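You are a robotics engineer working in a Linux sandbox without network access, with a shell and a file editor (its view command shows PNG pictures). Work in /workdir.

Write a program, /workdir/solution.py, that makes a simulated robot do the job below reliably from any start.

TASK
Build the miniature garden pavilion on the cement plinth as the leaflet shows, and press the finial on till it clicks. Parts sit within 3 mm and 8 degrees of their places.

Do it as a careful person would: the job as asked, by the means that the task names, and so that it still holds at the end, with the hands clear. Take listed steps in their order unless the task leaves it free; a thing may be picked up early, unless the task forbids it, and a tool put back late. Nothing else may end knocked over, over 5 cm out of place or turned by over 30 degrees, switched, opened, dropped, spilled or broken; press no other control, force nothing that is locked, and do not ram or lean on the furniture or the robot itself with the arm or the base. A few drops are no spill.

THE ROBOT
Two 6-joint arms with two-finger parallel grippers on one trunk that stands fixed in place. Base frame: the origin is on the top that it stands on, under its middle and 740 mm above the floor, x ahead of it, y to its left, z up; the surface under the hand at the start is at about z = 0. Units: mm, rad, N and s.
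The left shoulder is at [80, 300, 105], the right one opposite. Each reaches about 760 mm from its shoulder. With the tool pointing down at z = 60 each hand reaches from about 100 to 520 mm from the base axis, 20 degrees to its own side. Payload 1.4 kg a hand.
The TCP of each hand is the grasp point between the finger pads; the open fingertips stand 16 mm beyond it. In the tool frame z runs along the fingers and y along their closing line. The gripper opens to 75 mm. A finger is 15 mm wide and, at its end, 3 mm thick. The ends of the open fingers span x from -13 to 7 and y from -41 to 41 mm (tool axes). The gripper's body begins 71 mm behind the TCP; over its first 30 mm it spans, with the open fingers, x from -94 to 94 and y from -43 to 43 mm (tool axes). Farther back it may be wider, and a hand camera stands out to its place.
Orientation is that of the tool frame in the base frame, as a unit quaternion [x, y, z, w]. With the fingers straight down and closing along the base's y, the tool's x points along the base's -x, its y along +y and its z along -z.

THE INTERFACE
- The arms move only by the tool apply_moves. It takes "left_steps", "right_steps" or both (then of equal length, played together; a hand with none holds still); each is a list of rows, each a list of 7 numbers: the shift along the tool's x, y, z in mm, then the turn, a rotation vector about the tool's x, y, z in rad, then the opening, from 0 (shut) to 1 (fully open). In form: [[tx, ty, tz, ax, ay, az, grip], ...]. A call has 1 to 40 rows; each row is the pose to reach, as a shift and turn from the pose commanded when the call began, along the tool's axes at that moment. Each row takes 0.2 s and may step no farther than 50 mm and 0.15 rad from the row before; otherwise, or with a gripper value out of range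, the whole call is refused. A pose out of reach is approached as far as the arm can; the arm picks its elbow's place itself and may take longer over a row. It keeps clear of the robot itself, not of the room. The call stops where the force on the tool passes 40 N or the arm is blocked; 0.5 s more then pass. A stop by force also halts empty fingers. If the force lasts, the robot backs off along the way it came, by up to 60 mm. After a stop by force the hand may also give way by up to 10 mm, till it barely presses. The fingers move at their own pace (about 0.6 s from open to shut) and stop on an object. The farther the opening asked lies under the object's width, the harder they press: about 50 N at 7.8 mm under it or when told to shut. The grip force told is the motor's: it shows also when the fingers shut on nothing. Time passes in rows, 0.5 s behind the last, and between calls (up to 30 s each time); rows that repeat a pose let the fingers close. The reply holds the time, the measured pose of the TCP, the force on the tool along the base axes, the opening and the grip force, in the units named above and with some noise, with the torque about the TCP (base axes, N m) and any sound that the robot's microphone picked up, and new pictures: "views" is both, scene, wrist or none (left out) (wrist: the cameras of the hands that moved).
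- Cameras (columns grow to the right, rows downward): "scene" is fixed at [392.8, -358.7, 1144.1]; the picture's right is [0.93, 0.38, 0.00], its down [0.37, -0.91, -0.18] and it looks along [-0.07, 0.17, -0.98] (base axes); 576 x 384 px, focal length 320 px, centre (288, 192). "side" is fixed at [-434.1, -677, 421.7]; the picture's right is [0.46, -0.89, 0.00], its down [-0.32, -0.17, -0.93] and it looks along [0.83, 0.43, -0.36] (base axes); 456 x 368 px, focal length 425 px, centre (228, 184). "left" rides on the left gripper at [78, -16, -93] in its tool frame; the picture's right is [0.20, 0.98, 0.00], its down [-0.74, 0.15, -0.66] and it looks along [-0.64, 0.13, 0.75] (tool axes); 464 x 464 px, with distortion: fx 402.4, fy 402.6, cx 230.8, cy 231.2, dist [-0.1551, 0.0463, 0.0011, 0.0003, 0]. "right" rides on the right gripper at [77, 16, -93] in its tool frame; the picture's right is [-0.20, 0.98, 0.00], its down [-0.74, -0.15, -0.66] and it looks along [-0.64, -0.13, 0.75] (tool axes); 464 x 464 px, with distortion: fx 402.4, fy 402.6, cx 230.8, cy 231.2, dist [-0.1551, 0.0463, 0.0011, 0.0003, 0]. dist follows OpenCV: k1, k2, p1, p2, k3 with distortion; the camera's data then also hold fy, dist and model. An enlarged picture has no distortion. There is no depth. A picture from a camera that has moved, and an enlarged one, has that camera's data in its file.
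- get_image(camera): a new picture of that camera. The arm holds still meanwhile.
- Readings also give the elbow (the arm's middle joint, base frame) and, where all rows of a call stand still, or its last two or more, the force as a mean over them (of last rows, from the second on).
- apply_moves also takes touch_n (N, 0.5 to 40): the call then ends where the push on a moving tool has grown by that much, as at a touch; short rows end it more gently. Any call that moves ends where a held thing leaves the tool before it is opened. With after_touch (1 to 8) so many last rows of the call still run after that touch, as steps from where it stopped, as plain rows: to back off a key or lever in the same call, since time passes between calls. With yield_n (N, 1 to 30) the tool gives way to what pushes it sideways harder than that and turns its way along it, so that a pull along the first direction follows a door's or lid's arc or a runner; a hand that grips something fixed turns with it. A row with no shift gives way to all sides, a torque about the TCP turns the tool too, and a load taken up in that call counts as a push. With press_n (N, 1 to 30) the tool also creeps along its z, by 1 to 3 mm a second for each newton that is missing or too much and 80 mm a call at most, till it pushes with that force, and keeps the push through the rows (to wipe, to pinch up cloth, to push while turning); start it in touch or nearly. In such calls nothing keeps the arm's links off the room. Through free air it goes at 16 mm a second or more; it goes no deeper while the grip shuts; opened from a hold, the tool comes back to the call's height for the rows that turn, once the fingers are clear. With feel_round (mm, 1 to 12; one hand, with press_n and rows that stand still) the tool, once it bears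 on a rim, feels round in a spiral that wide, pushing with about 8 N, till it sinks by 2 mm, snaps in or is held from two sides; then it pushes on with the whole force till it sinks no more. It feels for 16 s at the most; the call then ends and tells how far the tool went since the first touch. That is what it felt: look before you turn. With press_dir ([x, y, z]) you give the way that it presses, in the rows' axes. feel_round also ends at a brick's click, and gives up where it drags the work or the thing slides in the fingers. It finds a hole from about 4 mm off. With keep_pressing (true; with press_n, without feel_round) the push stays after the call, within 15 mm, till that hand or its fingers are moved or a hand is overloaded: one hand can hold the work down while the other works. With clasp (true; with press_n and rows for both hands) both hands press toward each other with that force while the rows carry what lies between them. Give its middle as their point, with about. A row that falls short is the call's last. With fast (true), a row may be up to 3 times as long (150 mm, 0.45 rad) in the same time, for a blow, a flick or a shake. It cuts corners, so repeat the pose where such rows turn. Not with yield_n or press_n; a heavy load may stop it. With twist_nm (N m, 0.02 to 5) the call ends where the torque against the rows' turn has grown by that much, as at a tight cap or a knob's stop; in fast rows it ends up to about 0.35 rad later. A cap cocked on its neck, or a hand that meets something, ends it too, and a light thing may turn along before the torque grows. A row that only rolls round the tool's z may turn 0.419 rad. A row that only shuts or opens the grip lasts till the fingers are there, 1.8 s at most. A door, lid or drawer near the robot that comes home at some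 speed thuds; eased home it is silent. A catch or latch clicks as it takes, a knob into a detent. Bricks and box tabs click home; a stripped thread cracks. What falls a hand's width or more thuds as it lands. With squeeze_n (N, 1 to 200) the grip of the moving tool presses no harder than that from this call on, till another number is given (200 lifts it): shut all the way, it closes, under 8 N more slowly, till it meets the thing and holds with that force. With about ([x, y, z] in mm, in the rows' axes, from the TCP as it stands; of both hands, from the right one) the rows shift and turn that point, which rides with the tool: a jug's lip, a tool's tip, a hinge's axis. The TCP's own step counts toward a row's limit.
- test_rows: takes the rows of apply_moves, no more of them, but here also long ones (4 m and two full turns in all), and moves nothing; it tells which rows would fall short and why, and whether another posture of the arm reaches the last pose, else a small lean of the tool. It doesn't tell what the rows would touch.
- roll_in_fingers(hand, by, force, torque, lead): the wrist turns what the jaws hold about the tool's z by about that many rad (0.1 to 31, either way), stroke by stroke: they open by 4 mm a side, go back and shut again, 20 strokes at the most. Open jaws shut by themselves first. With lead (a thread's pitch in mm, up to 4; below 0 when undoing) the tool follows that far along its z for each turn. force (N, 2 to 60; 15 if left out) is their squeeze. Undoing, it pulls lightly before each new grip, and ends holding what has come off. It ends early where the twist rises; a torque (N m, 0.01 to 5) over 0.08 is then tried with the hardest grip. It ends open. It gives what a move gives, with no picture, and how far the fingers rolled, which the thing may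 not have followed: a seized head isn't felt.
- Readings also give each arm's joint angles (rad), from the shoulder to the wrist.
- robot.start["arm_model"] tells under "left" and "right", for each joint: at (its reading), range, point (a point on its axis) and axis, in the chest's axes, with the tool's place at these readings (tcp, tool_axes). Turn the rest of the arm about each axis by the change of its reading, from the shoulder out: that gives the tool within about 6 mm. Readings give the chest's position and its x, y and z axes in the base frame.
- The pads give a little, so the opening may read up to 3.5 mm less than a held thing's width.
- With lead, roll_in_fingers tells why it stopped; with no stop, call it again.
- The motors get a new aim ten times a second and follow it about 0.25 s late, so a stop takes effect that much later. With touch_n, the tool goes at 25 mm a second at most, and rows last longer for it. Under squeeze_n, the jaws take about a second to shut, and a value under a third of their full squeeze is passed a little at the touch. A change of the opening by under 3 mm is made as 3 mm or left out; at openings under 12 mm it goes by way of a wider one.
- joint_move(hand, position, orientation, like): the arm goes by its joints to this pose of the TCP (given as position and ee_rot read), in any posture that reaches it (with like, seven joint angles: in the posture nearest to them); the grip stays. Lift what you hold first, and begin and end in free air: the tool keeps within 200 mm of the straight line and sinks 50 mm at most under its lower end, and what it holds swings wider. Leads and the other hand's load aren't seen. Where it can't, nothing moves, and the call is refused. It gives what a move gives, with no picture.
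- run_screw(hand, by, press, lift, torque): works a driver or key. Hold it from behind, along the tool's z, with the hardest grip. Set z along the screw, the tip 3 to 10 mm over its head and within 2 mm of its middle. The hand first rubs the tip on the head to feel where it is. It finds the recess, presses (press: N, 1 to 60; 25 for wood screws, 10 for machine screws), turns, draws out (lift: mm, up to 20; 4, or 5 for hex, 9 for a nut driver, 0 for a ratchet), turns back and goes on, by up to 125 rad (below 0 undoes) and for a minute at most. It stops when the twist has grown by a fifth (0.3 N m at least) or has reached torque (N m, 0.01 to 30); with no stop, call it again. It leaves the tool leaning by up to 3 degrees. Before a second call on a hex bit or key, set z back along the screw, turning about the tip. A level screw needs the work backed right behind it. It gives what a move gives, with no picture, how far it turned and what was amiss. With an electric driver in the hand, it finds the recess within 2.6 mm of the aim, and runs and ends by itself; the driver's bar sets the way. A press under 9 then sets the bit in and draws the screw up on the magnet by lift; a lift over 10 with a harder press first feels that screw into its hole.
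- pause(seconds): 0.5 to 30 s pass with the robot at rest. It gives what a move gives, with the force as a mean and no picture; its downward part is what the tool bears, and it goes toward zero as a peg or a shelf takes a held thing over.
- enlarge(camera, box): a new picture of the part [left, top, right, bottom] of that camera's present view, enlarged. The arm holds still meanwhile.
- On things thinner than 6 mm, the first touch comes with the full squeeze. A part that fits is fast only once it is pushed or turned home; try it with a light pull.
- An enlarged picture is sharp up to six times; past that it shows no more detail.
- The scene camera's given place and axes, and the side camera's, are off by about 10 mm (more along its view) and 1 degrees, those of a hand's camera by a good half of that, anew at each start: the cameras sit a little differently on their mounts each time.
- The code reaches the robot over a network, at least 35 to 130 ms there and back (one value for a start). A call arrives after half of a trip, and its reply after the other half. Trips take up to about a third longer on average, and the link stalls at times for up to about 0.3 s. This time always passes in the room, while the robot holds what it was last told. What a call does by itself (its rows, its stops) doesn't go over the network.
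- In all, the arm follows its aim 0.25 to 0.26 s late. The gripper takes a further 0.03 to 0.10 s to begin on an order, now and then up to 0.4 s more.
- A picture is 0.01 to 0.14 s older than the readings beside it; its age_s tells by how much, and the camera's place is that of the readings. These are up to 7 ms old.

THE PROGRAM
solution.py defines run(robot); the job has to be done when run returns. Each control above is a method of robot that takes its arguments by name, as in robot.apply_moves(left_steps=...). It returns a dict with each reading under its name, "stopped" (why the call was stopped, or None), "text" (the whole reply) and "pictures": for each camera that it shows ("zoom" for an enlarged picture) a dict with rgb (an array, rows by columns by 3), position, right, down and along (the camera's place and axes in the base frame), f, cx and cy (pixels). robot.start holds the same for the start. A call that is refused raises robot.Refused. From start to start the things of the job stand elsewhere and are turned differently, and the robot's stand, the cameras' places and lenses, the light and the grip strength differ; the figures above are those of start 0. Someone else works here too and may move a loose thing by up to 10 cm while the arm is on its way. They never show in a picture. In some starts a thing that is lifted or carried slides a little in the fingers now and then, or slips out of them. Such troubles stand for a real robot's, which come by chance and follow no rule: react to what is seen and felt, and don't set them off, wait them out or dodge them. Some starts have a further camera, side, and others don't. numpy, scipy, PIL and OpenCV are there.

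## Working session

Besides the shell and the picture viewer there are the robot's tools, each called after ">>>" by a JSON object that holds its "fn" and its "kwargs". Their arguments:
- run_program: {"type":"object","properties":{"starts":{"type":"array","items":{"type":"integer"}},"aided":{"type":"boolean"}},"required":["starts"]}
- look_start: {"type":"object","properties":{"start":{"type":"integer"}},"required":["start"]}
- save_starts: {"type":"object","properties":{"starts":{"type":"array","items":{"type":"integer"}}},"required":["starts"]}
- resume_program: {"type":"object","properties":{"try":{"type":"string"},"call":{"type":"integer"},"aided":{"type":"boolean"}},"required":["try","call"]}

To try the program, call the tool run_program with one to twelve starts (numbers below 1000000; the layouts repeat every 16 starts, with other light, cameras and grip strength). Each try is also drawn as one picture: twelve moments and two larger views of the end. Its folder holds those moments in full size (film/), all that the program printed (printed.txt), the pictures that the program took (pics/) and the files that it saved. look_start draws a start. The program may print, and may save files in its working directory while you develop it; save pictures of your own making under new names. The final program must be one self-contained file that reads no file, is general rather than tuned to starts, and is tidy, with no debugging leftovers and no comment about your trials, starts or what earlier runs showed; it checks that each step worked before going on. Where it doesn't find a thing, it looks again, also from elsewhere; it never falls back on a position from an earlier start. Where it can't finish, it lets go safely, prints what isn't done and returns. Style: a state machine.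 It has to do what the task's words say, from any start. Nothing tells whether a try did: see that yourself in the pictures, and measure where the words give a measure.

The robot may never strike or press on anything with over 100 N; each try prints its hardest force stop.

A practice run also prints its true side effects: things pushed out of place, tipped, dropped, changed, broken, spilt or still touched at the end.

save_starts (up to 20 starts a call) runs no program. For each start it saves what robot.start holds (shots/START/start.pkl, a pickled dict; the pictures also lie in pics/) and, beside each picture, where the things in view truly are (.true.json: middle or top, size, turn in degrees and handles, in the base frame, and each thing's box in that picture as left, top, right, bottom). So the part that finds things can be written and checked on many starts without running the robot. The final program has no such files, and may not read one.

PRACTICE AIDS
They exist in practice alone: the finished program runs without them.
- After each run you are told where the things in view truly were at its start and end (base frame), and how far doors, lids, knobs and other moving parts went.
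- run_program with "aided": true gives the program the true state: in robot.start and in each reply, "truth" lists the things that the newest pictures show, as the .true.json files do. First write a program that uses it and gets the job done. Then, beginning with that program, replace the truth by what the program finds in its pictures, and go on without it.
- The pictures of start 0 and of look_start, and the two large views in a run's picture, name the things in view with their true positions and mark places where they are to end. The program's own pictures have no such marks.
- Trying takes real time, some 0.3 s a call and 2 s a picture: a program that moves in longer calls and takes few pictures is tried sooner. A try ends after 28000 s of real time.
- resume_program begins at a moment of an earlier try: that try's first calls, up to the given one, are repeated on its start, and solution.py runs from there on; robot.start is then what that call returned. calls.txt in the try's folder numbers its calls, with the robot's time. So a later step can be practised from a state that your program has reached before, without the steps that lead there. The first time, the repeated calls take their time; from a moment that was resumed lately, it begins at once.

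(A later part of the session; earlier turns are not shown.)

```bash
cd /workdir && ls && ls src dev tools && wc -l src/*.py
```

```text
__pycache__
dev
old
pics
resume.txt
runs
shots
solution.py
src
start0
tools
view
dev:
a4.py
a5.py
a6.py
a_arm.py
a_arm2.py
a_arm3.py
arm13.pkl
ck.py
colours.pkl
core.py
fing.pkl
kin0.py
leaf.py
m2.py
m3.py
m4.py
m5.py
m6.py
m7.py
m_plinth.py
meas.py
mock.py
mosaics.pkl
p1.py
p11.py
p12.py
p2.py
p20.py
p21.py
p23.py
pa.py
plinthviews.pkl
r_step.py
r_stool.py
rackcams.pkl
refit.py
spy.py
sv.py
t1.py
t_chain.py
t_col.py
t_drag.py
t_find.py
t_find2.py
t_find3.py
t_home.py
t_mount.py
t_plan.py
t_route.py
truth.py
vis0.py

src:
10_geometry.py
20_shape.py
25_parts.py
30_belief.py
35_vision.py
40_chain.py
45_arm.py
50_room.py
60_world.py
70_plan.py
75_pull.py
80_job.py

tools:
build.sh
crop.py
ed.py
log.sh
mont.py
remosaic.py
sheet.py
  104 src/10_geometry.py
  123 src/20_shape.py
  166 src/25_parts.py
   91 src/30_belief.py
  232 src/35_vision.py
  136 src/40_chain.py
  183 src/45_arm.py
  145 src/50_room.py
  219 src/60_world.py
   98 src/70_plan.py
   96 src/75_pull.py
  370 src/80_job.py
 1963 total
```

```bash
cd /workdir && cat src/80_job.py
```

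```text
# ----------------------------------------------------------------------------
# The job, as a state machine: each state is a method that returns the next one.
# ----------------------------------------------------------------------------

class Lost(Trouble):
    """A thing is not where it was believed to be."""


class Job:
    MOST_TROUBLES = 25
    HOVER, PLUNGE = 3.0, 5.0
    DIP = np.eye(6)[SHOULDER]

    def __init__(self, robot):
        self.robot, self.world = robot, World(robot)
        self.place = self.errand = None
        self.calibrated, self.shunned, self.troubles, self.clicked = [], [], 0, False

    def run(self):
        state = self.fold_arms
        while state:
            try:
                state = state()
            except (Trouble, self.robot.Refused) as trouble:
                self.troubles += 1
                print(f"{state.__name__}: {trouble}")
                state = None if state == self.finish else self.recover if self.troubles < self.MOST_TROUBLES else self.finish

    # -- moves and looks that the states share --------------------------------

    def go(self, arm, goal):
        """Takes an arm, with what it holds, through free air to a posture."""
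        load = None if arm.held is None else carry(arm.held.local, np.vstack([arm.held.shape.corners[::3], arm.held.shape.skin[::4]]))
        path = route(arm, self.world.room(arm), goal, load)
        if path is None:
            raise Trouble(f"there is no free way for the {arm.side} arm")
        arm.move(path)
        arm.anchor()

    def send_home(self, arm):
        if np.abs(arm.q - arm.HOME).max() > 4 * DEG:
            self.go(arm, arm.HOME)

    def make_way_for(self, arm):
        for other in self.world.arms:
            if other is not arm:
                self.send_home(other)

    def rise(self, arm, straight):
        path = rising(arm, arm.tool.T, straight)
        path = path[np.isfinite(path).all(1)]
        arm.move(path if len(path) else [arm.q - np.eye(6)[SHOULDER] * 8 * DEG], 9, 0)

    def look(self, arm, *things):
        """Takes a picture and checks these things in it, with what they stand in. Returns what it says of the last."""
        view, world = arm.picture(), self.world
        for thing in things:
            if thing.parent in (world.rack, world.plinth) and thing.parent not in things:
                world.observe(thing.parent, view)
            verdict = world.observe(thing, view)
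        self.view = view
        return verdict

    def open_places(self):
        filled = [part.place for part in self.world.parts]
        return next((left for step in LEAFLET_STEPS if (left := [place for place in step if place not in filled])), [])

    # -- finding things ---------------------------------------------------------

    def fold_arms(self):
        for arm in self.world.arms:
            arm.move([arm.q - np.eye(6)[SHOULDER] * 50 * DEG, arm.HOME])
            arm.jump(arm.HOME)
        self.world.overview = View(self.robot.get_image(camera="scene")["pictures"]["scene"], self.world.scene)
        return self.survey

    def survey(self):
        """Looks over the table with the scene camera, with the arms out of its way in one posture after another."""
        world = self.world
        grid = level_grid(*(world.top() + [[100, 30], [-50, -30]]), 25, 20).reshape(-1, 3)
        unseen = np.ones(len(grid))
        for arm in world.arms:
            self.send_home(arm)
        for _ in range(4):
            hidden = np.zeros(len(grid), bool)
            for arm in world.arms:
                hidden |= self.stand_aside(arm, grid, unseen)
            unseen *= np.where(hidden, 1, 0.05)
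            world.overview = world.scene_view()
            for thing in world.things:
                if thing.known and thing.parent is None and world.observe(thing, world.overview) is False:
                    world.lose(thing)
            if world.find_missing(world.overview):
                return self.choose
        return self.sweep

    def stand_aside(self, arm, grid, weights):
        """Moves an arm to where it hides least of the weighted grid from the scene camera; returns what it hides."""
        postures = arm.HOME + np.random.default_rng(0).uniform([-90, -15, -50, -20, 0, 0], [90, 50, 25, 110, 0, 0], (400, 6)) * DEG
        balls = arm.balls(postures)
        fit = (balls[:, 7:, 2] > 250).all(1) & (balls[:, 15:, 2] > 370).all(1) & (balls[..., 1] * -arm.camera_side > 130).all(1)
        fit &= np.isfinite(arm.chain.strain(postures)) & (self.world.room(arm).cost(arm, postures, FULL_GAP) == 0)
        options = [(Balls(each, 60).hides(grid, self.world.scene.T[:3, 3]), q) for each, q in zip(balls[fit], postures[fit])]
        hidden, q = min(options, key=lambda option: option[0] @ weights)
        self.go(arm, q)
        return hidden

    def sweep(self):
        """Looks over the table with the hands' cameras for what the scene camera did not show."""
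        world = self.world
        for point in level_grid(*(world.top() + [[200, 130], [0, 0]]), 210, 0).reshape(-1, 3):
            arm = min(world.arms, key=lambda arm: length(point - arm.chain.base))
            self.make_way_for(arm)
            for q in viewpoints(arm, world.room(arm), point, 380, 450, 1):
                self.go(arm, q)
                if world.find_missing(arm.picture()):
                    return self.choose
        if not (world.plinth.known and all(part.known for part in world.parts if part.kind is self.open_places()[0].kind)):
            raise Lost("not found: " + ", ".join(thing.kind.name for thing in world.things if not thing.known))
        return self.choose

    def calibrate(self):
        """Learns how the errand's arm stands off its readings, by looking at large things from several sides."""
        arm, world = self.errand.arm, self.world
        self.make_way_for(arm)
        marks = sorted((thing for thing in world.things[1:5] if thing.known), key=lambda thing: length(thing.middle - arm.chain.base))
        for mark, count, opening in (marks[0], 4, FULL_GAP), (marks[1], 3, 40):
            arm.grip(opening)
            for q in viewpoints(arm, world.room(arm), mark.middle, 250, 350, count):
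                self.go(arm, q)
                view = arm.picture()
                world.observe_fingers(arm, view)
                for thing in [mark] + [other for other in marks if other is not mark]:
                    world.observe(thing, view)
        if np.sqrt(np.trace(arm.tool.covariance(marks[0])[:3, :3])) > 4:
            world.lose(marks[0])
            raise Lost(f"the {arm.side} camera does not find the {marks[0].kind.name}")
        self.calibrated.append(arm)
        return self.choose

    # -- building -----------------------------------------------------------------

    def choose(self):
        world, places = self.world, self.open_places()
        if not places:
            return self.finish if self.clicked else self.press
        if self.place not in places:
            self.place, self.shunned = hardest_first(world, places), []
        parts = [part for part in world.parts if part.kind is self.place.kind and part.known and not part.place]
        if not parts or not world.plinth.known:
            return self.survey
        self.errand = plan(world, self.place, parts, self.shunned)
        if self.errand is None:
            print(f"Neither hand can bring the {self.place.kind.name} to its place.")
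            return self.finish
        return self.pick if self.errand.arm in self.calibrated else self.calibrate

    def pick(self):
        """Brings the open hand over the part and makes sure that it is still there."""
        errand, world = self.errand, self.world
        arm, part = errand.arm, errand.part
        self.make_way_for(arm)
        arm.grip(min(errand.grasp.width + PICK_PLAY, FULL_GAP))
        planned = part.T
        self.go(arm, rising(arm, planned @ errand.pick, part.sunk + 4)[-1])
        seen = self.look(arm, part)
        if part.parent is None and (not seen or part.kind in (STEP, FINIAL)):
            seen = world.find(part, self.view, [min(part.kind.rests, key=lambda rest: abs(lean_of(rest) - lean_of(planned)))])
        if not seen:
            world.lose(world.rack if part.parent is world.rack else part)
            raise Lost(f"the {part.kind.name} is not where it was")
        found = nearest_equal(part.kind, part.T, planned)
        errand.pick = inverse(part.T) @ found @ errand.pick
        moved = gap(planned @ errand.grasp.T, found @ errand.grasp.T)
        return self.choose if length(moved[:3]) > 12 or length(moved[3:]) > 12 * DEG else self.reach

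    def pad_offset(self):
        """How far the pads stand from where they are to pinch the part."""
        errand = self.errand
        return gap(errand.part.T @ errand.pick @ pose(p=PAD), errand.arm.tool.T @ pose(p=PAD))

    def reach(self):
        """Lowers the open fingers around the part."""
        arm, part, pick = self.errand.arm, self.errand.part, self.errand.pick
        arm.move(rising(arm, part.T @ pick, part.sunk + 4)[:-4:-1], 10)
        if self.look(arm, part) is False:
            return self.pick
        arm.move(rising(arm, shifted(part.T @ pick, Z), part.sunk + 4)[-4::-1], 7, 4)
        for attempt in range(8):
            if self.look(arm, part) is False:
                break
            if (np.abs(self.pad_offset()) < np.r_[1.2, 1.4, 1.2, np.ones(3) * DEG] * (1 + attempt / 6)).all():
                return self.grasp
            arm.run_up(arm.solve(part.T @ pick))
        raise Trouble(f"the fingers do not come to the {part.kind.name}")

    def grasp(self):
        """Shuts the fingers, and lifts the part if they have met it."""
        arm, part, grasp = self.errand.arm, self.errand.part, self.errand.grasp
        arm.relax()
        arm.grip(0)
        if not grasp.width - 3.5 < arm.gap < grasp.width + 2:
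            raise Trouble(f"the fingers shut to {arm.gap:.1f} mm on the {part.kind.name}")
        if part.parent is not None:
            part.parent.loosen(on_top(part.parent.T, 1.5, 1, 0.01))
        local = inverse(nudge(grasp.T @ pose(p=PAD), self.pad_offset() * [1, 0, 1, 0, 1, 0]) @ pose(p=-PAD))
        part.reset(arm.tool, local, about_pads(local, spread((1.0, 0.25, 0.8), (0.5, 0.8, 0.5))))
        arm.held, part.place = part, None
        self.rise(arm, part.sunk + 4)
        self.check_hold()
        return self.bring if self.errand.place else self.set_down

    def check_hold(self, *others):
        """Makes sure that the hand still holds its part, and sees how it sits in the fingers and against the others."""
        arm, part = self.errand.arm, self.errand.part
        if arm.gap < self.errand.grasp.width / 2:
            raise Lost(f"the {part.kind.name} is no longer in the fingers")
        self.look(arm, *others, part)

    def let_go(self, straight):
        arm = self.errand.arm
        arm.relax()
        arm.held.hang_on(None)
        arm.held = None
        arm.grip(min(self.errand.grasp.width + PUT_PLAY, FULL_GAP))
        self.rise(arm, straight)

    def set_down(self):
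        """Sets the part on the table top, to be taken anew."""
        arm, part, target = self.errand.arm, self.errand.part, self.errand.put
        self.go(arm, rising(arm, target @ inverse(part.local), 4)[-1])
        self.check_hold()
        path = rising(arm, target @ inverse(part.local), 4)
        arm.move(np.vstack([path[::-1], arm.solve(shifted(target, -2.5 * Z) @ inverse(part.local))]), 6, 4)
        self.let_go(4)
        self.world.lay(part, part.T, 3, 6)
        self.look(arm, part)
        return self.choose

    # -- putting a part in ----------------------------------------------------------

    def over_rim(self, height):
        """The part's pose at this height over where it first meets its seat."""
        errand = self.errand
        seat = nearest_equal(errand.part.kind, self.world.seat(errand.place), errand.put)
        return shifted(seat, Z * (errand.place.depth + height))

    def height(self):
        return self.errand.part.T[2, 3] - self.over_rim(0)[2, 3]

    def lever(self):
        """How far the part sinks for each radian of the shoulder."""
        return length((self.errand.part.T[:3, 3] - self.errand.arm.chain.base)[:2]) - 20

    def look_at_seat(self):
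        world = self.world
        self.check_hold(world.plinth, *(part for part in world.parts if part.place and part.kind is self.errand.place.on))

    def bring(self):
        """Carries the part to just over its seat."""
        arm, part = self.errand.arm, self.errand.part
        self.go(arm, rising(arm, self.over_rim(5) @ inverse(part.local), 5)[-1])
        self.look_at_seat()
        arm.move(rising(arm, self.over_rim(5) @ inverse(part.local), 5)[:-4:-1], 10)
        self.look_at_seat()
        return self.hover

    def hover(self):
        """Lines the part up so that a dip of the shoulder alone lands it in its seat."""
        arm, part = self.errand.arm, self.errand.part
        foot = part.shape.corners[part.shape.corners[:, 2] < 3]
        for attempt in range(10):
            arm.run_up(arm.solve(self.over_rim(0) @ inverse(part.local)) - self.DIP * self.HOVER / self.lever())
            self.look_at_seat()
            landing = arm.tool_at(arm.q + self.DIP * self.height() / self.lever()) @ part.local
            self.miss = np.linalg.norm((carry(landing, foot) - carry(self.over_rim(0), foot))[:, :2], axis=1).max()
            if self.miss < 0.7 + 0.12 * attempt:
                break
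        return self.dip

    def dip(self):
        """Lowers the part by the shoulder. If it stays on the rim, that tells how high it sits in the fingers."""
        arm, part, world = self.errand.arm, self.errand.part, self.world
        reach = self.DIP * (self.height() + self.PLUNGE) / self.lever()
        for share in 1, 0.6:
            if self.height() > -3.5:
                arm.play(np.linspace(arm.aim, arm.aim + share * reach, 7)[1:])
        self.look_at_seat()
        if self.height() < -2.5:
            return self.sink
        if self.height() < 3:
            resting = inverse(world.plinth.T) @ shifted(part.T, -Z * (self.height() + 0.3))
            world.belief.learn(part, world.plinth, resting, np.diag([0, 0, 3.0, 0, 0, 0]))
        return self.seek

    def seek(self):
        """Feels around on the rim for the way in."""
        self.errand.arm.push_down(6, feel_round=4)
        self.look_at_seat()
        return self.sink if self.height() < -2.5 else self.withdraw

    def withdraw(self):
        """Lifts the part off its seat for another attempt."""
        errand = self.errand
        column = shifted(errand.part.T, Z * np.linspace(0, 9 - self.height(), 8)[1:, None])
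        errand.arm.move(errand.arm.solve(column @ inverse(errand.part.local)), 4)
        errand.arm.anchor()
        errand.attempts += 1
        if errand.attempts > 5:
            raise Trouble(f"the {errand.part.kind.name} does not go into its place")
        self.look_at_seat()
        return self.hover

    def sink(self):
        """Lowers the part, which its seat now guides."""
        arm, part = self.errand.arm, self.errand.part
        depth = self.errand.place.depth - self.errand.drop
        for beyond in 2, 6:
            heights = np.linspace(self.height(), -depth - beyond, int(abs(self.height() + depth) / 8) + 3)[1:]
            arm.move(arm.solve(np.array([self.over_rim(height) for height in heights]) @ inverse(part.local)), 3, 3)
            self.look_at_seat()
            if self.height() < 2 - depth:
                break
        return self.release if self.height() < -0.6 * depth else self.withdraw

    def release(self):
        world, part, place = self.world, self.errand.part, self.errand.place
        seat = self.over_rim(-place.depth)
        self.let_go(place.depth + 5 - self.errand.drop)
        part.reset(world.plinth, inverse(world.plinth.T) @ seat, spread((0.7, 0.7, 1), 1.2))
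        part.sunk = place.depth
        world.plinth.loosen(on_top(world.plinth.T, 0.7, 0.4, 0.01))
        return self.check

    def check(self):
        """Sees whether the part that was just let go sits in its place."""
        world, arm, part, place = self.world, self.errand.arm, self.errand.part, self.errand.place
        seen = self.look(arm, part)
        for q in [] if seen else viewpoints(arm, world.room(arm), part.middle, 190, 280, 3):
            if not seen:
                self.go(arm, q)
                seen = self.look(arm, part)
        if not seen:
            world.lose(part)
            raise Lost(f"the {part.kind.name} is not to be seen in its place")
        off = gap(nearest_equal(part.kind, place.T, part.local), part.local)
        if length(off[:3]) > 2.8 + 6 * (part.kind is FINIAL) or length(off[3:5]) > 4 * DEG:
            raise Trouble(f"the {part.kind.name} sits {length(off[:3]):.1f} mm off its place")
        part.reset(world.plinth, nearest_equal(part.kind, part.local, place.T), part.covariance(world.plinth))
        part.place = place
        print(f"The {part.kind.name} is in its place.")
        return self.choose

    def press(self):
        return self.finish

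    # -- when things go wrong, and the end -------------------------------------------

    def recover(self):
        return self.finish

    def finish(self):
        for arm in self.world.arms:
            self.send_home(arm)


def run(robot):
    Job(robot).run()
```

```bash
cd /workdir && cat src/10_geometry.py src/20_shape.py src/25_parts.py
```

```text
from functools import cached_property, lru_cache

import cv2
import numpy as np
from scipy.spatial import ConvexHull
from scipy.spatial.transform import Rotation

# ----------------------------------------------------------------------------
# Poses: 4x4 matrices, mm and rad. A small change of pose is (shift, turn).
# ----------------------------------------------------------------------------

X, Y, Z = np.eye(3)
DEG = np.pi / 180


def turn(vector):
    return cv2.Rodrigues(np.asarray(vector, float))[0]


def turn_vector(R):
    return Rotation.from_matrix(R).as_rotvec()


def spin(axis, angles):
    """Rotations about one unit axis, for any array of angles."""
    K, a = np.cross(np.eye(3), axis), np.asarray(angles, float)[..., None, None]
    return np.eye(3) + np.sin(a) * K + (1 - np.cos(a)) * (K @ K)


def nearest_rotation(M):
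    u, _, vt = np.linalg.svd(M)
    return u @ vt


def pose(R=np.eye(3), p=(0, 0, 0)):
    T = np.zeros(np.broadcast_shapes(np.shape(R)[:-2], np.shape(p)[:-1]) + (4, 4))
    T[..., :3, :3], T[..., :3, 3], T[..., 3, 3] = R, p, 1
    return T


def flat_pose(x, y, z=0.0, yaw=0.0):
    return pose(spin(Z, yaw), (x, y, z))


def inverse(T):
    return pose(T[:3, :3].T, -T[:3, :3].T @ T[:3, 3])


def carry(T, points):
    moved = np.asarray(points, float) @ np.swapaxes(T[..., :3, :3], -1, -2)
    return moved + (T[:3, 3] if T.ndim == 2 else T[..., None, :3, 3])


def nudge(T, change):
    return T @ pose(turn(change[3:]), change[:3])


def gap(A, B):
    """The change, along A's axes, that takes A to B."""
    D = inverse(A) @ B
    return np.r_[D[:3, 3], turn_vector(D[:3, :3])]


def shifted(T, by):
    return pose(T[..., :3, :3], T[..., :3, 3] + by)


def yaw_of(T):
    return np.arctan2(T[1, 0] - T[0, 1], T[0, 0] + T[1, 1])


def lean_of(T):
    return np.arccos(np.clip(T[2, 2], -1, 1))


def length(v):
    return float(np.linalg.norm(v))


def unit(v):
    return np.asarray(v, float) / max(length(v), 1e-9)


def wrapped(angle):
    return (angle + np.pi) % (2 * np.pi) - np.pi


def adjoint(T):
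    A = np.zeros((6, 6))
    A[:3, :3] = A[3:, 3:] = T[:3, :3]
    A[:3, 3:] = np.cross(T[:3, 3], T[:3, :3].T).T
    return A


def spread(shift, degrees):
    """A pose's covariance from standard deviations; each argument is one number or three."""
    return np.diag(np.r_[np.ones(3) * shift, np.ones(3) * degrees * DEG] ** 2)


def in_axes(R, covariance):
    """A covariance given along outer axes, for a frame that is turned by R against them."""
    A = adjoint(pose(R.T))
    return A @ covariance @ A.T



# ----------------------------------------------------------------------------
# Shapes: convex solids that fill space, and the edges that a camera sees.
# ----------------------------------------------------------------------------

def rectangle(width, depth, x=0.0, y=0.0):
    return np.array([[-1, -1], [1, -1], [1, 1], [-1, 1]]) * [width / 2, depth / 2] + [x, y]


def square(width, x=0.0, y=0.0):
    return rectangle(width, width, x, y)


def circle(radius, x=0.0, y=0.0, n=32):
    a = np.arange(n) * 2 * np.pi / n
    return np.c_[x + radius * np.cos(a), y + radius * np.sin(a)]


def at_height(outline, z):
    return np.c_[outline, np.full(len(outline), float(z))]


class Shape:
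    def __init__(self):
        self.solids, self.lines, self.flanks = [], [], []

    def solid(self, *corners):
        self.solids.append(np.vstack(corners).astype(float))
        return self

    def stroke(self, points):
        self.lines += list(zip(points, points[1:]))
        return self

    def rim(self, outline, z):
        return self.stroke(at_height(np.vstack([outline, outline[:1]]), z))

    def loft(self, low, z0, high, z1, foot=True, top=True, sides=True):
        A, B = at_height(low, z0), at_height(high, z1)
        for outline, z in [(low, z0)] * foot + [(high, z1)] * top:
            self.rim(outline, z)
        self.lines += list(zip(A, B)) * sides
        return self.solid(A, B)

    def block(self, outline, z0, z1, **edges):
        return self.loft(outline, z0, outline, z1, **edges)

    def filler(self, outline, z0, z1):
        return self.block(outline, z0, z1, foot=False, top=False, sides=False)

    def lathe(self, profile, rims):
        """A body turned about z, from (radius, height) pairs; rims: the pairs that show as circles."""
        for (r0, z0), (r1, z1) in zip(profile, profile[1:]):
            if z1 > z0:
                self.solid(at_height(circle(r0, n=16), z0), at_height(circle(r1, n=16), z1))
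                self.flanks.append((r0, z0, r1, z1))
        for k in rims:
            self.rim(circle(profile[k][0]), profile[k][1])
        return self

    @cached_property
    def corners(self):
        return np.vstack(self.solids)

    @cached_property
    def middle(self):
        return (self.corners.min(0) + self.corners.max(0)) / 2

    @cached_property
    def radius(self):
        return np.linalg.norm(self.corners - self.middle, axis=1).max()

    @cached_property
    def faces(self):
        """Each solid's face planes."""
        planes = [ConvexHull(corners).equations for corners in self.solids]
        return [p[np.unique(p.round(3), axis=0, return_index=True)[1]] for p in planes]

    @cached_property
    def _packed(self):
        return np.vstack(self.faces), np.cumsum([0] + [len(f) for f in self.faces[:-1]])

    @cached_property
    def skin(self):
        """Points spread evenly over the surface."""
        random = np.random.default_rng(0)
        tiles = np.vstack([corners[ConvexHull(corners).simplices] for corners in self.solids])
        area = np.linalg.norm(np.cross(tiles[:, 1] - tiles[:, 0], tiles[:, 2] - tiles[:, 0]), axis=1)
        chosen = tiles[random.choice(len(tiles), 300, p=area / area.sum())]
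        return np.einsum("nk,nkj->nj", random.dirichlet(np.ones(3), len(chosen)), chosen)

    def edges(self, eye):
        """The fixed edges, and the outlines of round flanks as seen from eye."""
        lines = list(self.lines)
        away, bearing = max(np.hypot(*eye[:2]), 1e-6), np.arctan2(eye[1], eye[0])
        for r0, z0, r1, z1 in self.flanks:
            cosine = (r0 + (r1 - r0) / (z1 - z0) * (eye[2] - z0)) / away
            for side in (-1, 1) if abs(cosine) < 1 else ():
                a = bearing + side * np.arccos(cosine)
                lines.append(([r0 * np.cos(a), r0 * np.sin(a), z0], [r1 * np.cos(a), r1 * np.sin(a), z1]))
        return np.array(lines, float).reshape(-1, 2, 3)

    def hides(self, points, eye, grow=-0.12):
        planes, first = self._packed
        out = points @ planes[:, :3].T + planes[:, 3] - grow
        rate = (eye - points) @ planes[:, :3].T + 1e-12
        cross = -out / rate
        enter = np.maximum.reduceat(np.where(rate < 0, cross, 0), first, axis=1)
        leave = np.minimum.reduceat(np.where(rate > 0, cross, 1), first, axis=1)
        return (np.maximum(enter, 0) < np.minimum(leave, 1)).any(1)


class Balls:
    """Something that only ever hides other things."""

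    def __init__(self, centres, radius):
        self.centres, self.radius = centres, radius

    def hides(self, points, eye, grow=0.0):
        rays, to = points - eye, self.centres - eye
        share = np.clip(rays @ to.T / (rays ** 2).sum(1)[:, None], 0, 1)
        return (np.linalg.norm(rays[:, None] * share[..., None] - to, axis=2) < self.radius + grow).any(1)


# ----------------------------------------------------------------------------
# The kit, and the leaflet's steps. Each thing's origin is under its middle;
# the plinth's is under the middle of the posts, with the step toward -y.
# ----------------------------------------------------------------------------

CORNERS = square(100)
TIER = 30.0


def plinth_shape():
    shape = Shape().block(rectangle(164, 194, 0, -15), 0, 14.5).block(square(136), 14.5, TIER)
    for x, y in CORNERS:
        shape.rim(square(17, x, y), TIER)
    for radius, x, y in (8.6, -29, -14), (8.6, 29, -14), (10.6, 0, 4):
        shape.rim(circle(radius, x, y), TIER)
    return shape.rim(rectangle(47.6, 33.2, 0, -87.2), 14.5)


def step_shape():
    shape = Shape().filler(rectangle(46, 32), 0, 12).filler(rectangle(46, 18, 0, 7), 12, 20)
    profile = np.array([(-16, 1), (-16, 12), (-2, 12), (-2, 20), (16, 20), (16, 1), (-16, 1)])
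    ends = [np.c_[np.full(len(profile), x), profile] for x in (-23, 23)]
    shape.lines += list(zip(*ends))[:-1]
    return shape.stroke(ends[0]).stroke(ends[1])


def post_shape():
    shape = Shape().block(square(16), 1, 12, top=False, sides=False).filler(square(14), 0, 1).filler(square(8), 12, 88)
    for x, y in square(2):
        shape.filler(square(5.5, 5.25 * x, 5.25 * y), 12, 91)
        shape.stroke(np.array([(8 * x, 8 * y, 1), (8 * x, 8 * y, 91)]))
        shape.stroke(np.array([(8 * x, 2.5 * y, 12), (8 * x, 2.5 * y, 91), (8 * x, 8 * y, 91),
                               (2.5 * x, 8 * y, 91), (2.5 * x, 8 * y, 12)]))
    return shape.lathe([(3.3, 88), (3.3, 98), (1.7, 100)], [2])


def frame_shape():
    shape = Shape()
    for width in 118, 84:
        shape.rim(square(width), 0).rim(square(width), 12)
        shape.lines += list(zip(at_height(square(width), 0), at_height(square(width), 12)))
    for side in -50.5, 50.5:
        shape.filler(rectangle(118, 17, 0, side), 0, 12).filler(rectangle(17, 118, side, 0), 0, 12)
    for x, y in CORNERS:
        shape.rim(circle(4, x, y, 16), 12)
    return shape


def large_roof_shape():
    shape = Shape().block(square(82.8), 2, 8, top=False).filler(square(79), 0, 2).block(square(156), 8, 12)
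    shape.loft(square(156), 12, square(90), 22, False, False, False).loft(square(90), 22, square(30), 41, False, False, False)
    return shape.block(square(30), 41, 62.6, foot=False).filler(square(27.2), 62.6, 64)


def small_roof_shape():
    shape = Shape().block(square(86), 0, 4).loft(square(86), 4, square(17.6), 25.5, False, False, False)
    return shape.lathe([(8, 25.5), (8, 40), (2.37, 40), (2.37, 47.5), (1.1, 49)], [0, 1])


def finial_shape():
    return Shape().lathe([(7.5, 0), (7.5, 10.4), (4.4, 13.5), (6.5, 16.6), (0.7, 27)], [0, 1, 3])


def leaflet_shape():
    low, high = rectangle(420, 193), rectangle(420, 2, 0, 57)
    face = np.vstack([at_height(low[:2], 0), at_height(high[1::-1], 265), at_height(low[:1], 0)])
    return Shape().solid(at_height(low, 0), at_height(high, 265)).stroke(face)


class Colour:
    def __init__(self, hues, saturations, least_light=0):
        self.hues, self.saturations, self.least_light = hues, saturations, least_light

    def is_like(self, other):
        return all(a[0] < b[1] and b[0] < a[1] for a, b in ((self.hues, other.hues), (self.saturations, other.saturations)))

    def mask(self, view):
        hue, saturation, light = view.colours
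        return (((hue - self.hues[0]) % 360 <= self.hues[1] - self.hues[0]) & (light > self.least_light)
                & (saturation >= self.saturations[0]) & (saturation <= self.saturations[1]))


TOP = Colour((197, 245), (0.12, 0.6))
GREY = Colour((0, 360), (0, 0.15), 65)
GREEN = Colour((140, 197), (0.25, 9))
RED = Colour((-20, 40), (0.22, 9))
ORANGE = Colour((15, 46), (0.38, 9))
BROWN = Colour((0, 55), (0.11, 0.55))
PINE = Colour((45, 80), (0.18, 9))
GOLD = Colour((62, 100), (0.3, 9))


class Kind:
    """turns: how often it looks the same in a turn about z (ROUND: always).
    holds: where it can be pinched, as the first arguments of Grasp.
    lying: the turns, in degrees, that take it from upright to the other ways in which it lies still."""

    def __init__(self, name, shape, colour, turns, holds=(), lying=()):
        self.name, self.shape, self.colour, self.turns, self.holds = name, shape, colour, turns, holds
        self.rests = [pose(turn(vector * DEG)) for vector in (0 * Z, *lying)]
        self.rests = [shifted(T, -np.r_[carry(T, shape.middle)[:2], carry(T, shape.corners)[:, 2].min()]) for T in self.rests]

    def equals(self, T):
        return T @ flat_pose(0, 0, 0, np.arange(self.turns) * 2 * np.pi / self.turns)

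    def yaws(self, rest):
        """The turns on the top that are worth trying in a search; the leaflet faces the robot."""
        first, last = (-135, -40) if self is LEAFLET else (0, 360 / self.turns if lean_of(rest) < 0.1 else 360)
        return np.arange(first, last, 15 if self.shape.radius < 60 else 7.5) * DEG


def nearest_equal(kind, T, near):
    """Of the poses in which a thing at T looks the same, the one that is turned least against near."""
    angle = yaw_of(inverse(T) @ near)
    step = 2 * np.pi / kind.turns
    return T @ flat_pose(0, 0, 0, angle if kind.turns == ROUND else round(angle / step) * step)


ROUND = 24
PLINTH = Kind("plinth", plinth_shape(), GREY, 1)
RACK = Kind("parts holder", Shape().block(rectangle(230, 130), 0, 18), PINE, 2)
LEAFLET = Kind("leaflet", leaflet_shape(), GREY, 1)
STEP = Kind("step block", step_shape(), GREY, 1,
            [(0, 7, z, way, 46, cost) for z, cost in ((12, 0), (15.5, 1)) for way in (90, -90)]
            + [(0, 7, 17.5, way, 18, 2) for way in (0, 180)] + [(0, 0, 8, way, 32, 1) for way in (0, 180)],
            [-90 * X, 90 * Y, -90 * Y])
STOOL = Kind("drum stool", Shape().lathe([(7.1, 0), (7.85, 0.7), (7.85, 23.6), (7.1, 25)], [1, 2, 3]), GREEN, ROUND,
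             [(0, 0, 16, 0, 15.8, 0), (0, 0, 19.5, 0, 15.8, 0.7)], [90 * Y])
TABLE = Kind("miniature table", Shape().lathe([(10, 0), (10, 28), (15.6, 28), (15.6, 37)], [0, 2, 3]), GREY, ROUND,
             [(0, 0, 30, 0, 31.2, 0), (0, 0, 33, 0, 31.2, 0.7)], [79 * Y, 180 * Y])
POST = Kind("grooved post", post_shape(), RED, 4,
            [(0, 0, z, 0, 16, cost) for z, cost in ((42, 0.3), (58, 0), (76, 0.6))], [90 * Y])
SCREEN = Kind("lattice screen", Shape().block(rectangle(90.4, 4), 0, 70), PINE, 2,
              [(x, 0, z, 0, 4, abs(x) / 60 + cost) for x in (-26, 0, 26) for z, cost in ((24, 0.3), (42, 0), (58, 0.2))], [90 * X])
RAILING = Kind("low railing", Shape().block(rectangle(90.4, 4), 0, 32), PINE, 2,
               [(x, 0, z, 0, 4, abs(x) / 60 + cost) for x in (-26, 0, 26) for z, cost in ((21, 0), (25, 0.3))], [90 * X])
FRAME = Kind("beam frame", frame_shape(), BROWN, 4,
             [(0, y, z, 0, 17, cost) for y in (-50.5, 50.5) for z, cost in ((6, 0), (8, 0.4), (9.5, 1.5))])
LARGE_ROOF = Kind("large roof", large_roof_shape(), ORANGE, 4, [(0, 0, 50, 0, 30, 0), (0, 0, 54, 0, 30, 0.5)])
SMALL_ROOF = Kind("small roof", small_roof_shape(), ORANGE, 4,
                  [(0, 0, z, way, 16, cost) for z, cost in ((32, 0), (35, 0.6)) for way in range(0, 90, 15)])
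FINIAL = Kind("finial", finial_shape(), GOLD, ROUND, [(0, 0, 10, 0, 15, 0), (0, 0, 7.5, 90, 27, 2, 1), (0, 0, 7.5, -90, 27, 2, 1)], [97 * Y])


class Place:
    """A part's place; depth: how far it sinks from where it first meets its seat; on: the parts that make the seat."""

    def __init__(self, kind, x, y, z, depth, on=None, degrees=0):
        self.kind, self.T, self.depth, self.on = kind, flat_pose(x, y, z, degrees * DEG), depth, on


LEAFLET_STEPS = [
    [Place(STEP, 0, -87.2, 7, 7.5)],
    [Place(STOOL, -29, -14, 18, 12), Place(STOOL, 29, -14, 18, 12), Place(TABLE, 0, 4, 18, 12)],
    [Place(POST, x, y, 18, 12) for x, y in CORNERS],
    [Place(SCREEN, 0, 50, TIER, 80, POST)],
    [Place(RAILING, x, 0, TIER, 80, POST, 90) for x in (-50, 50)],
    [Place(FRAME, 0, 0, 110, 8, POST)],
    [Place(LARGE_ROOF, 0, 0, 114, 8, FRAME)],
    [Place(SMALL_ROOF, 0, 0, 171.5, 6.5, LARGE_ROOF)],
    [Place(FINIAL, 0, 0, 211.5, 9, SMALL_ROOF)],
]
RACK_SLOTS = ([Place(POST, x, -45, 6, 12) for x in (-90, -30, 30, 90)]
              + [Place(RAILING, x, 5, 6, 12) for x in (-55, 55)] + [Place(SCREEN, 0, 47, 6, 12)])
```

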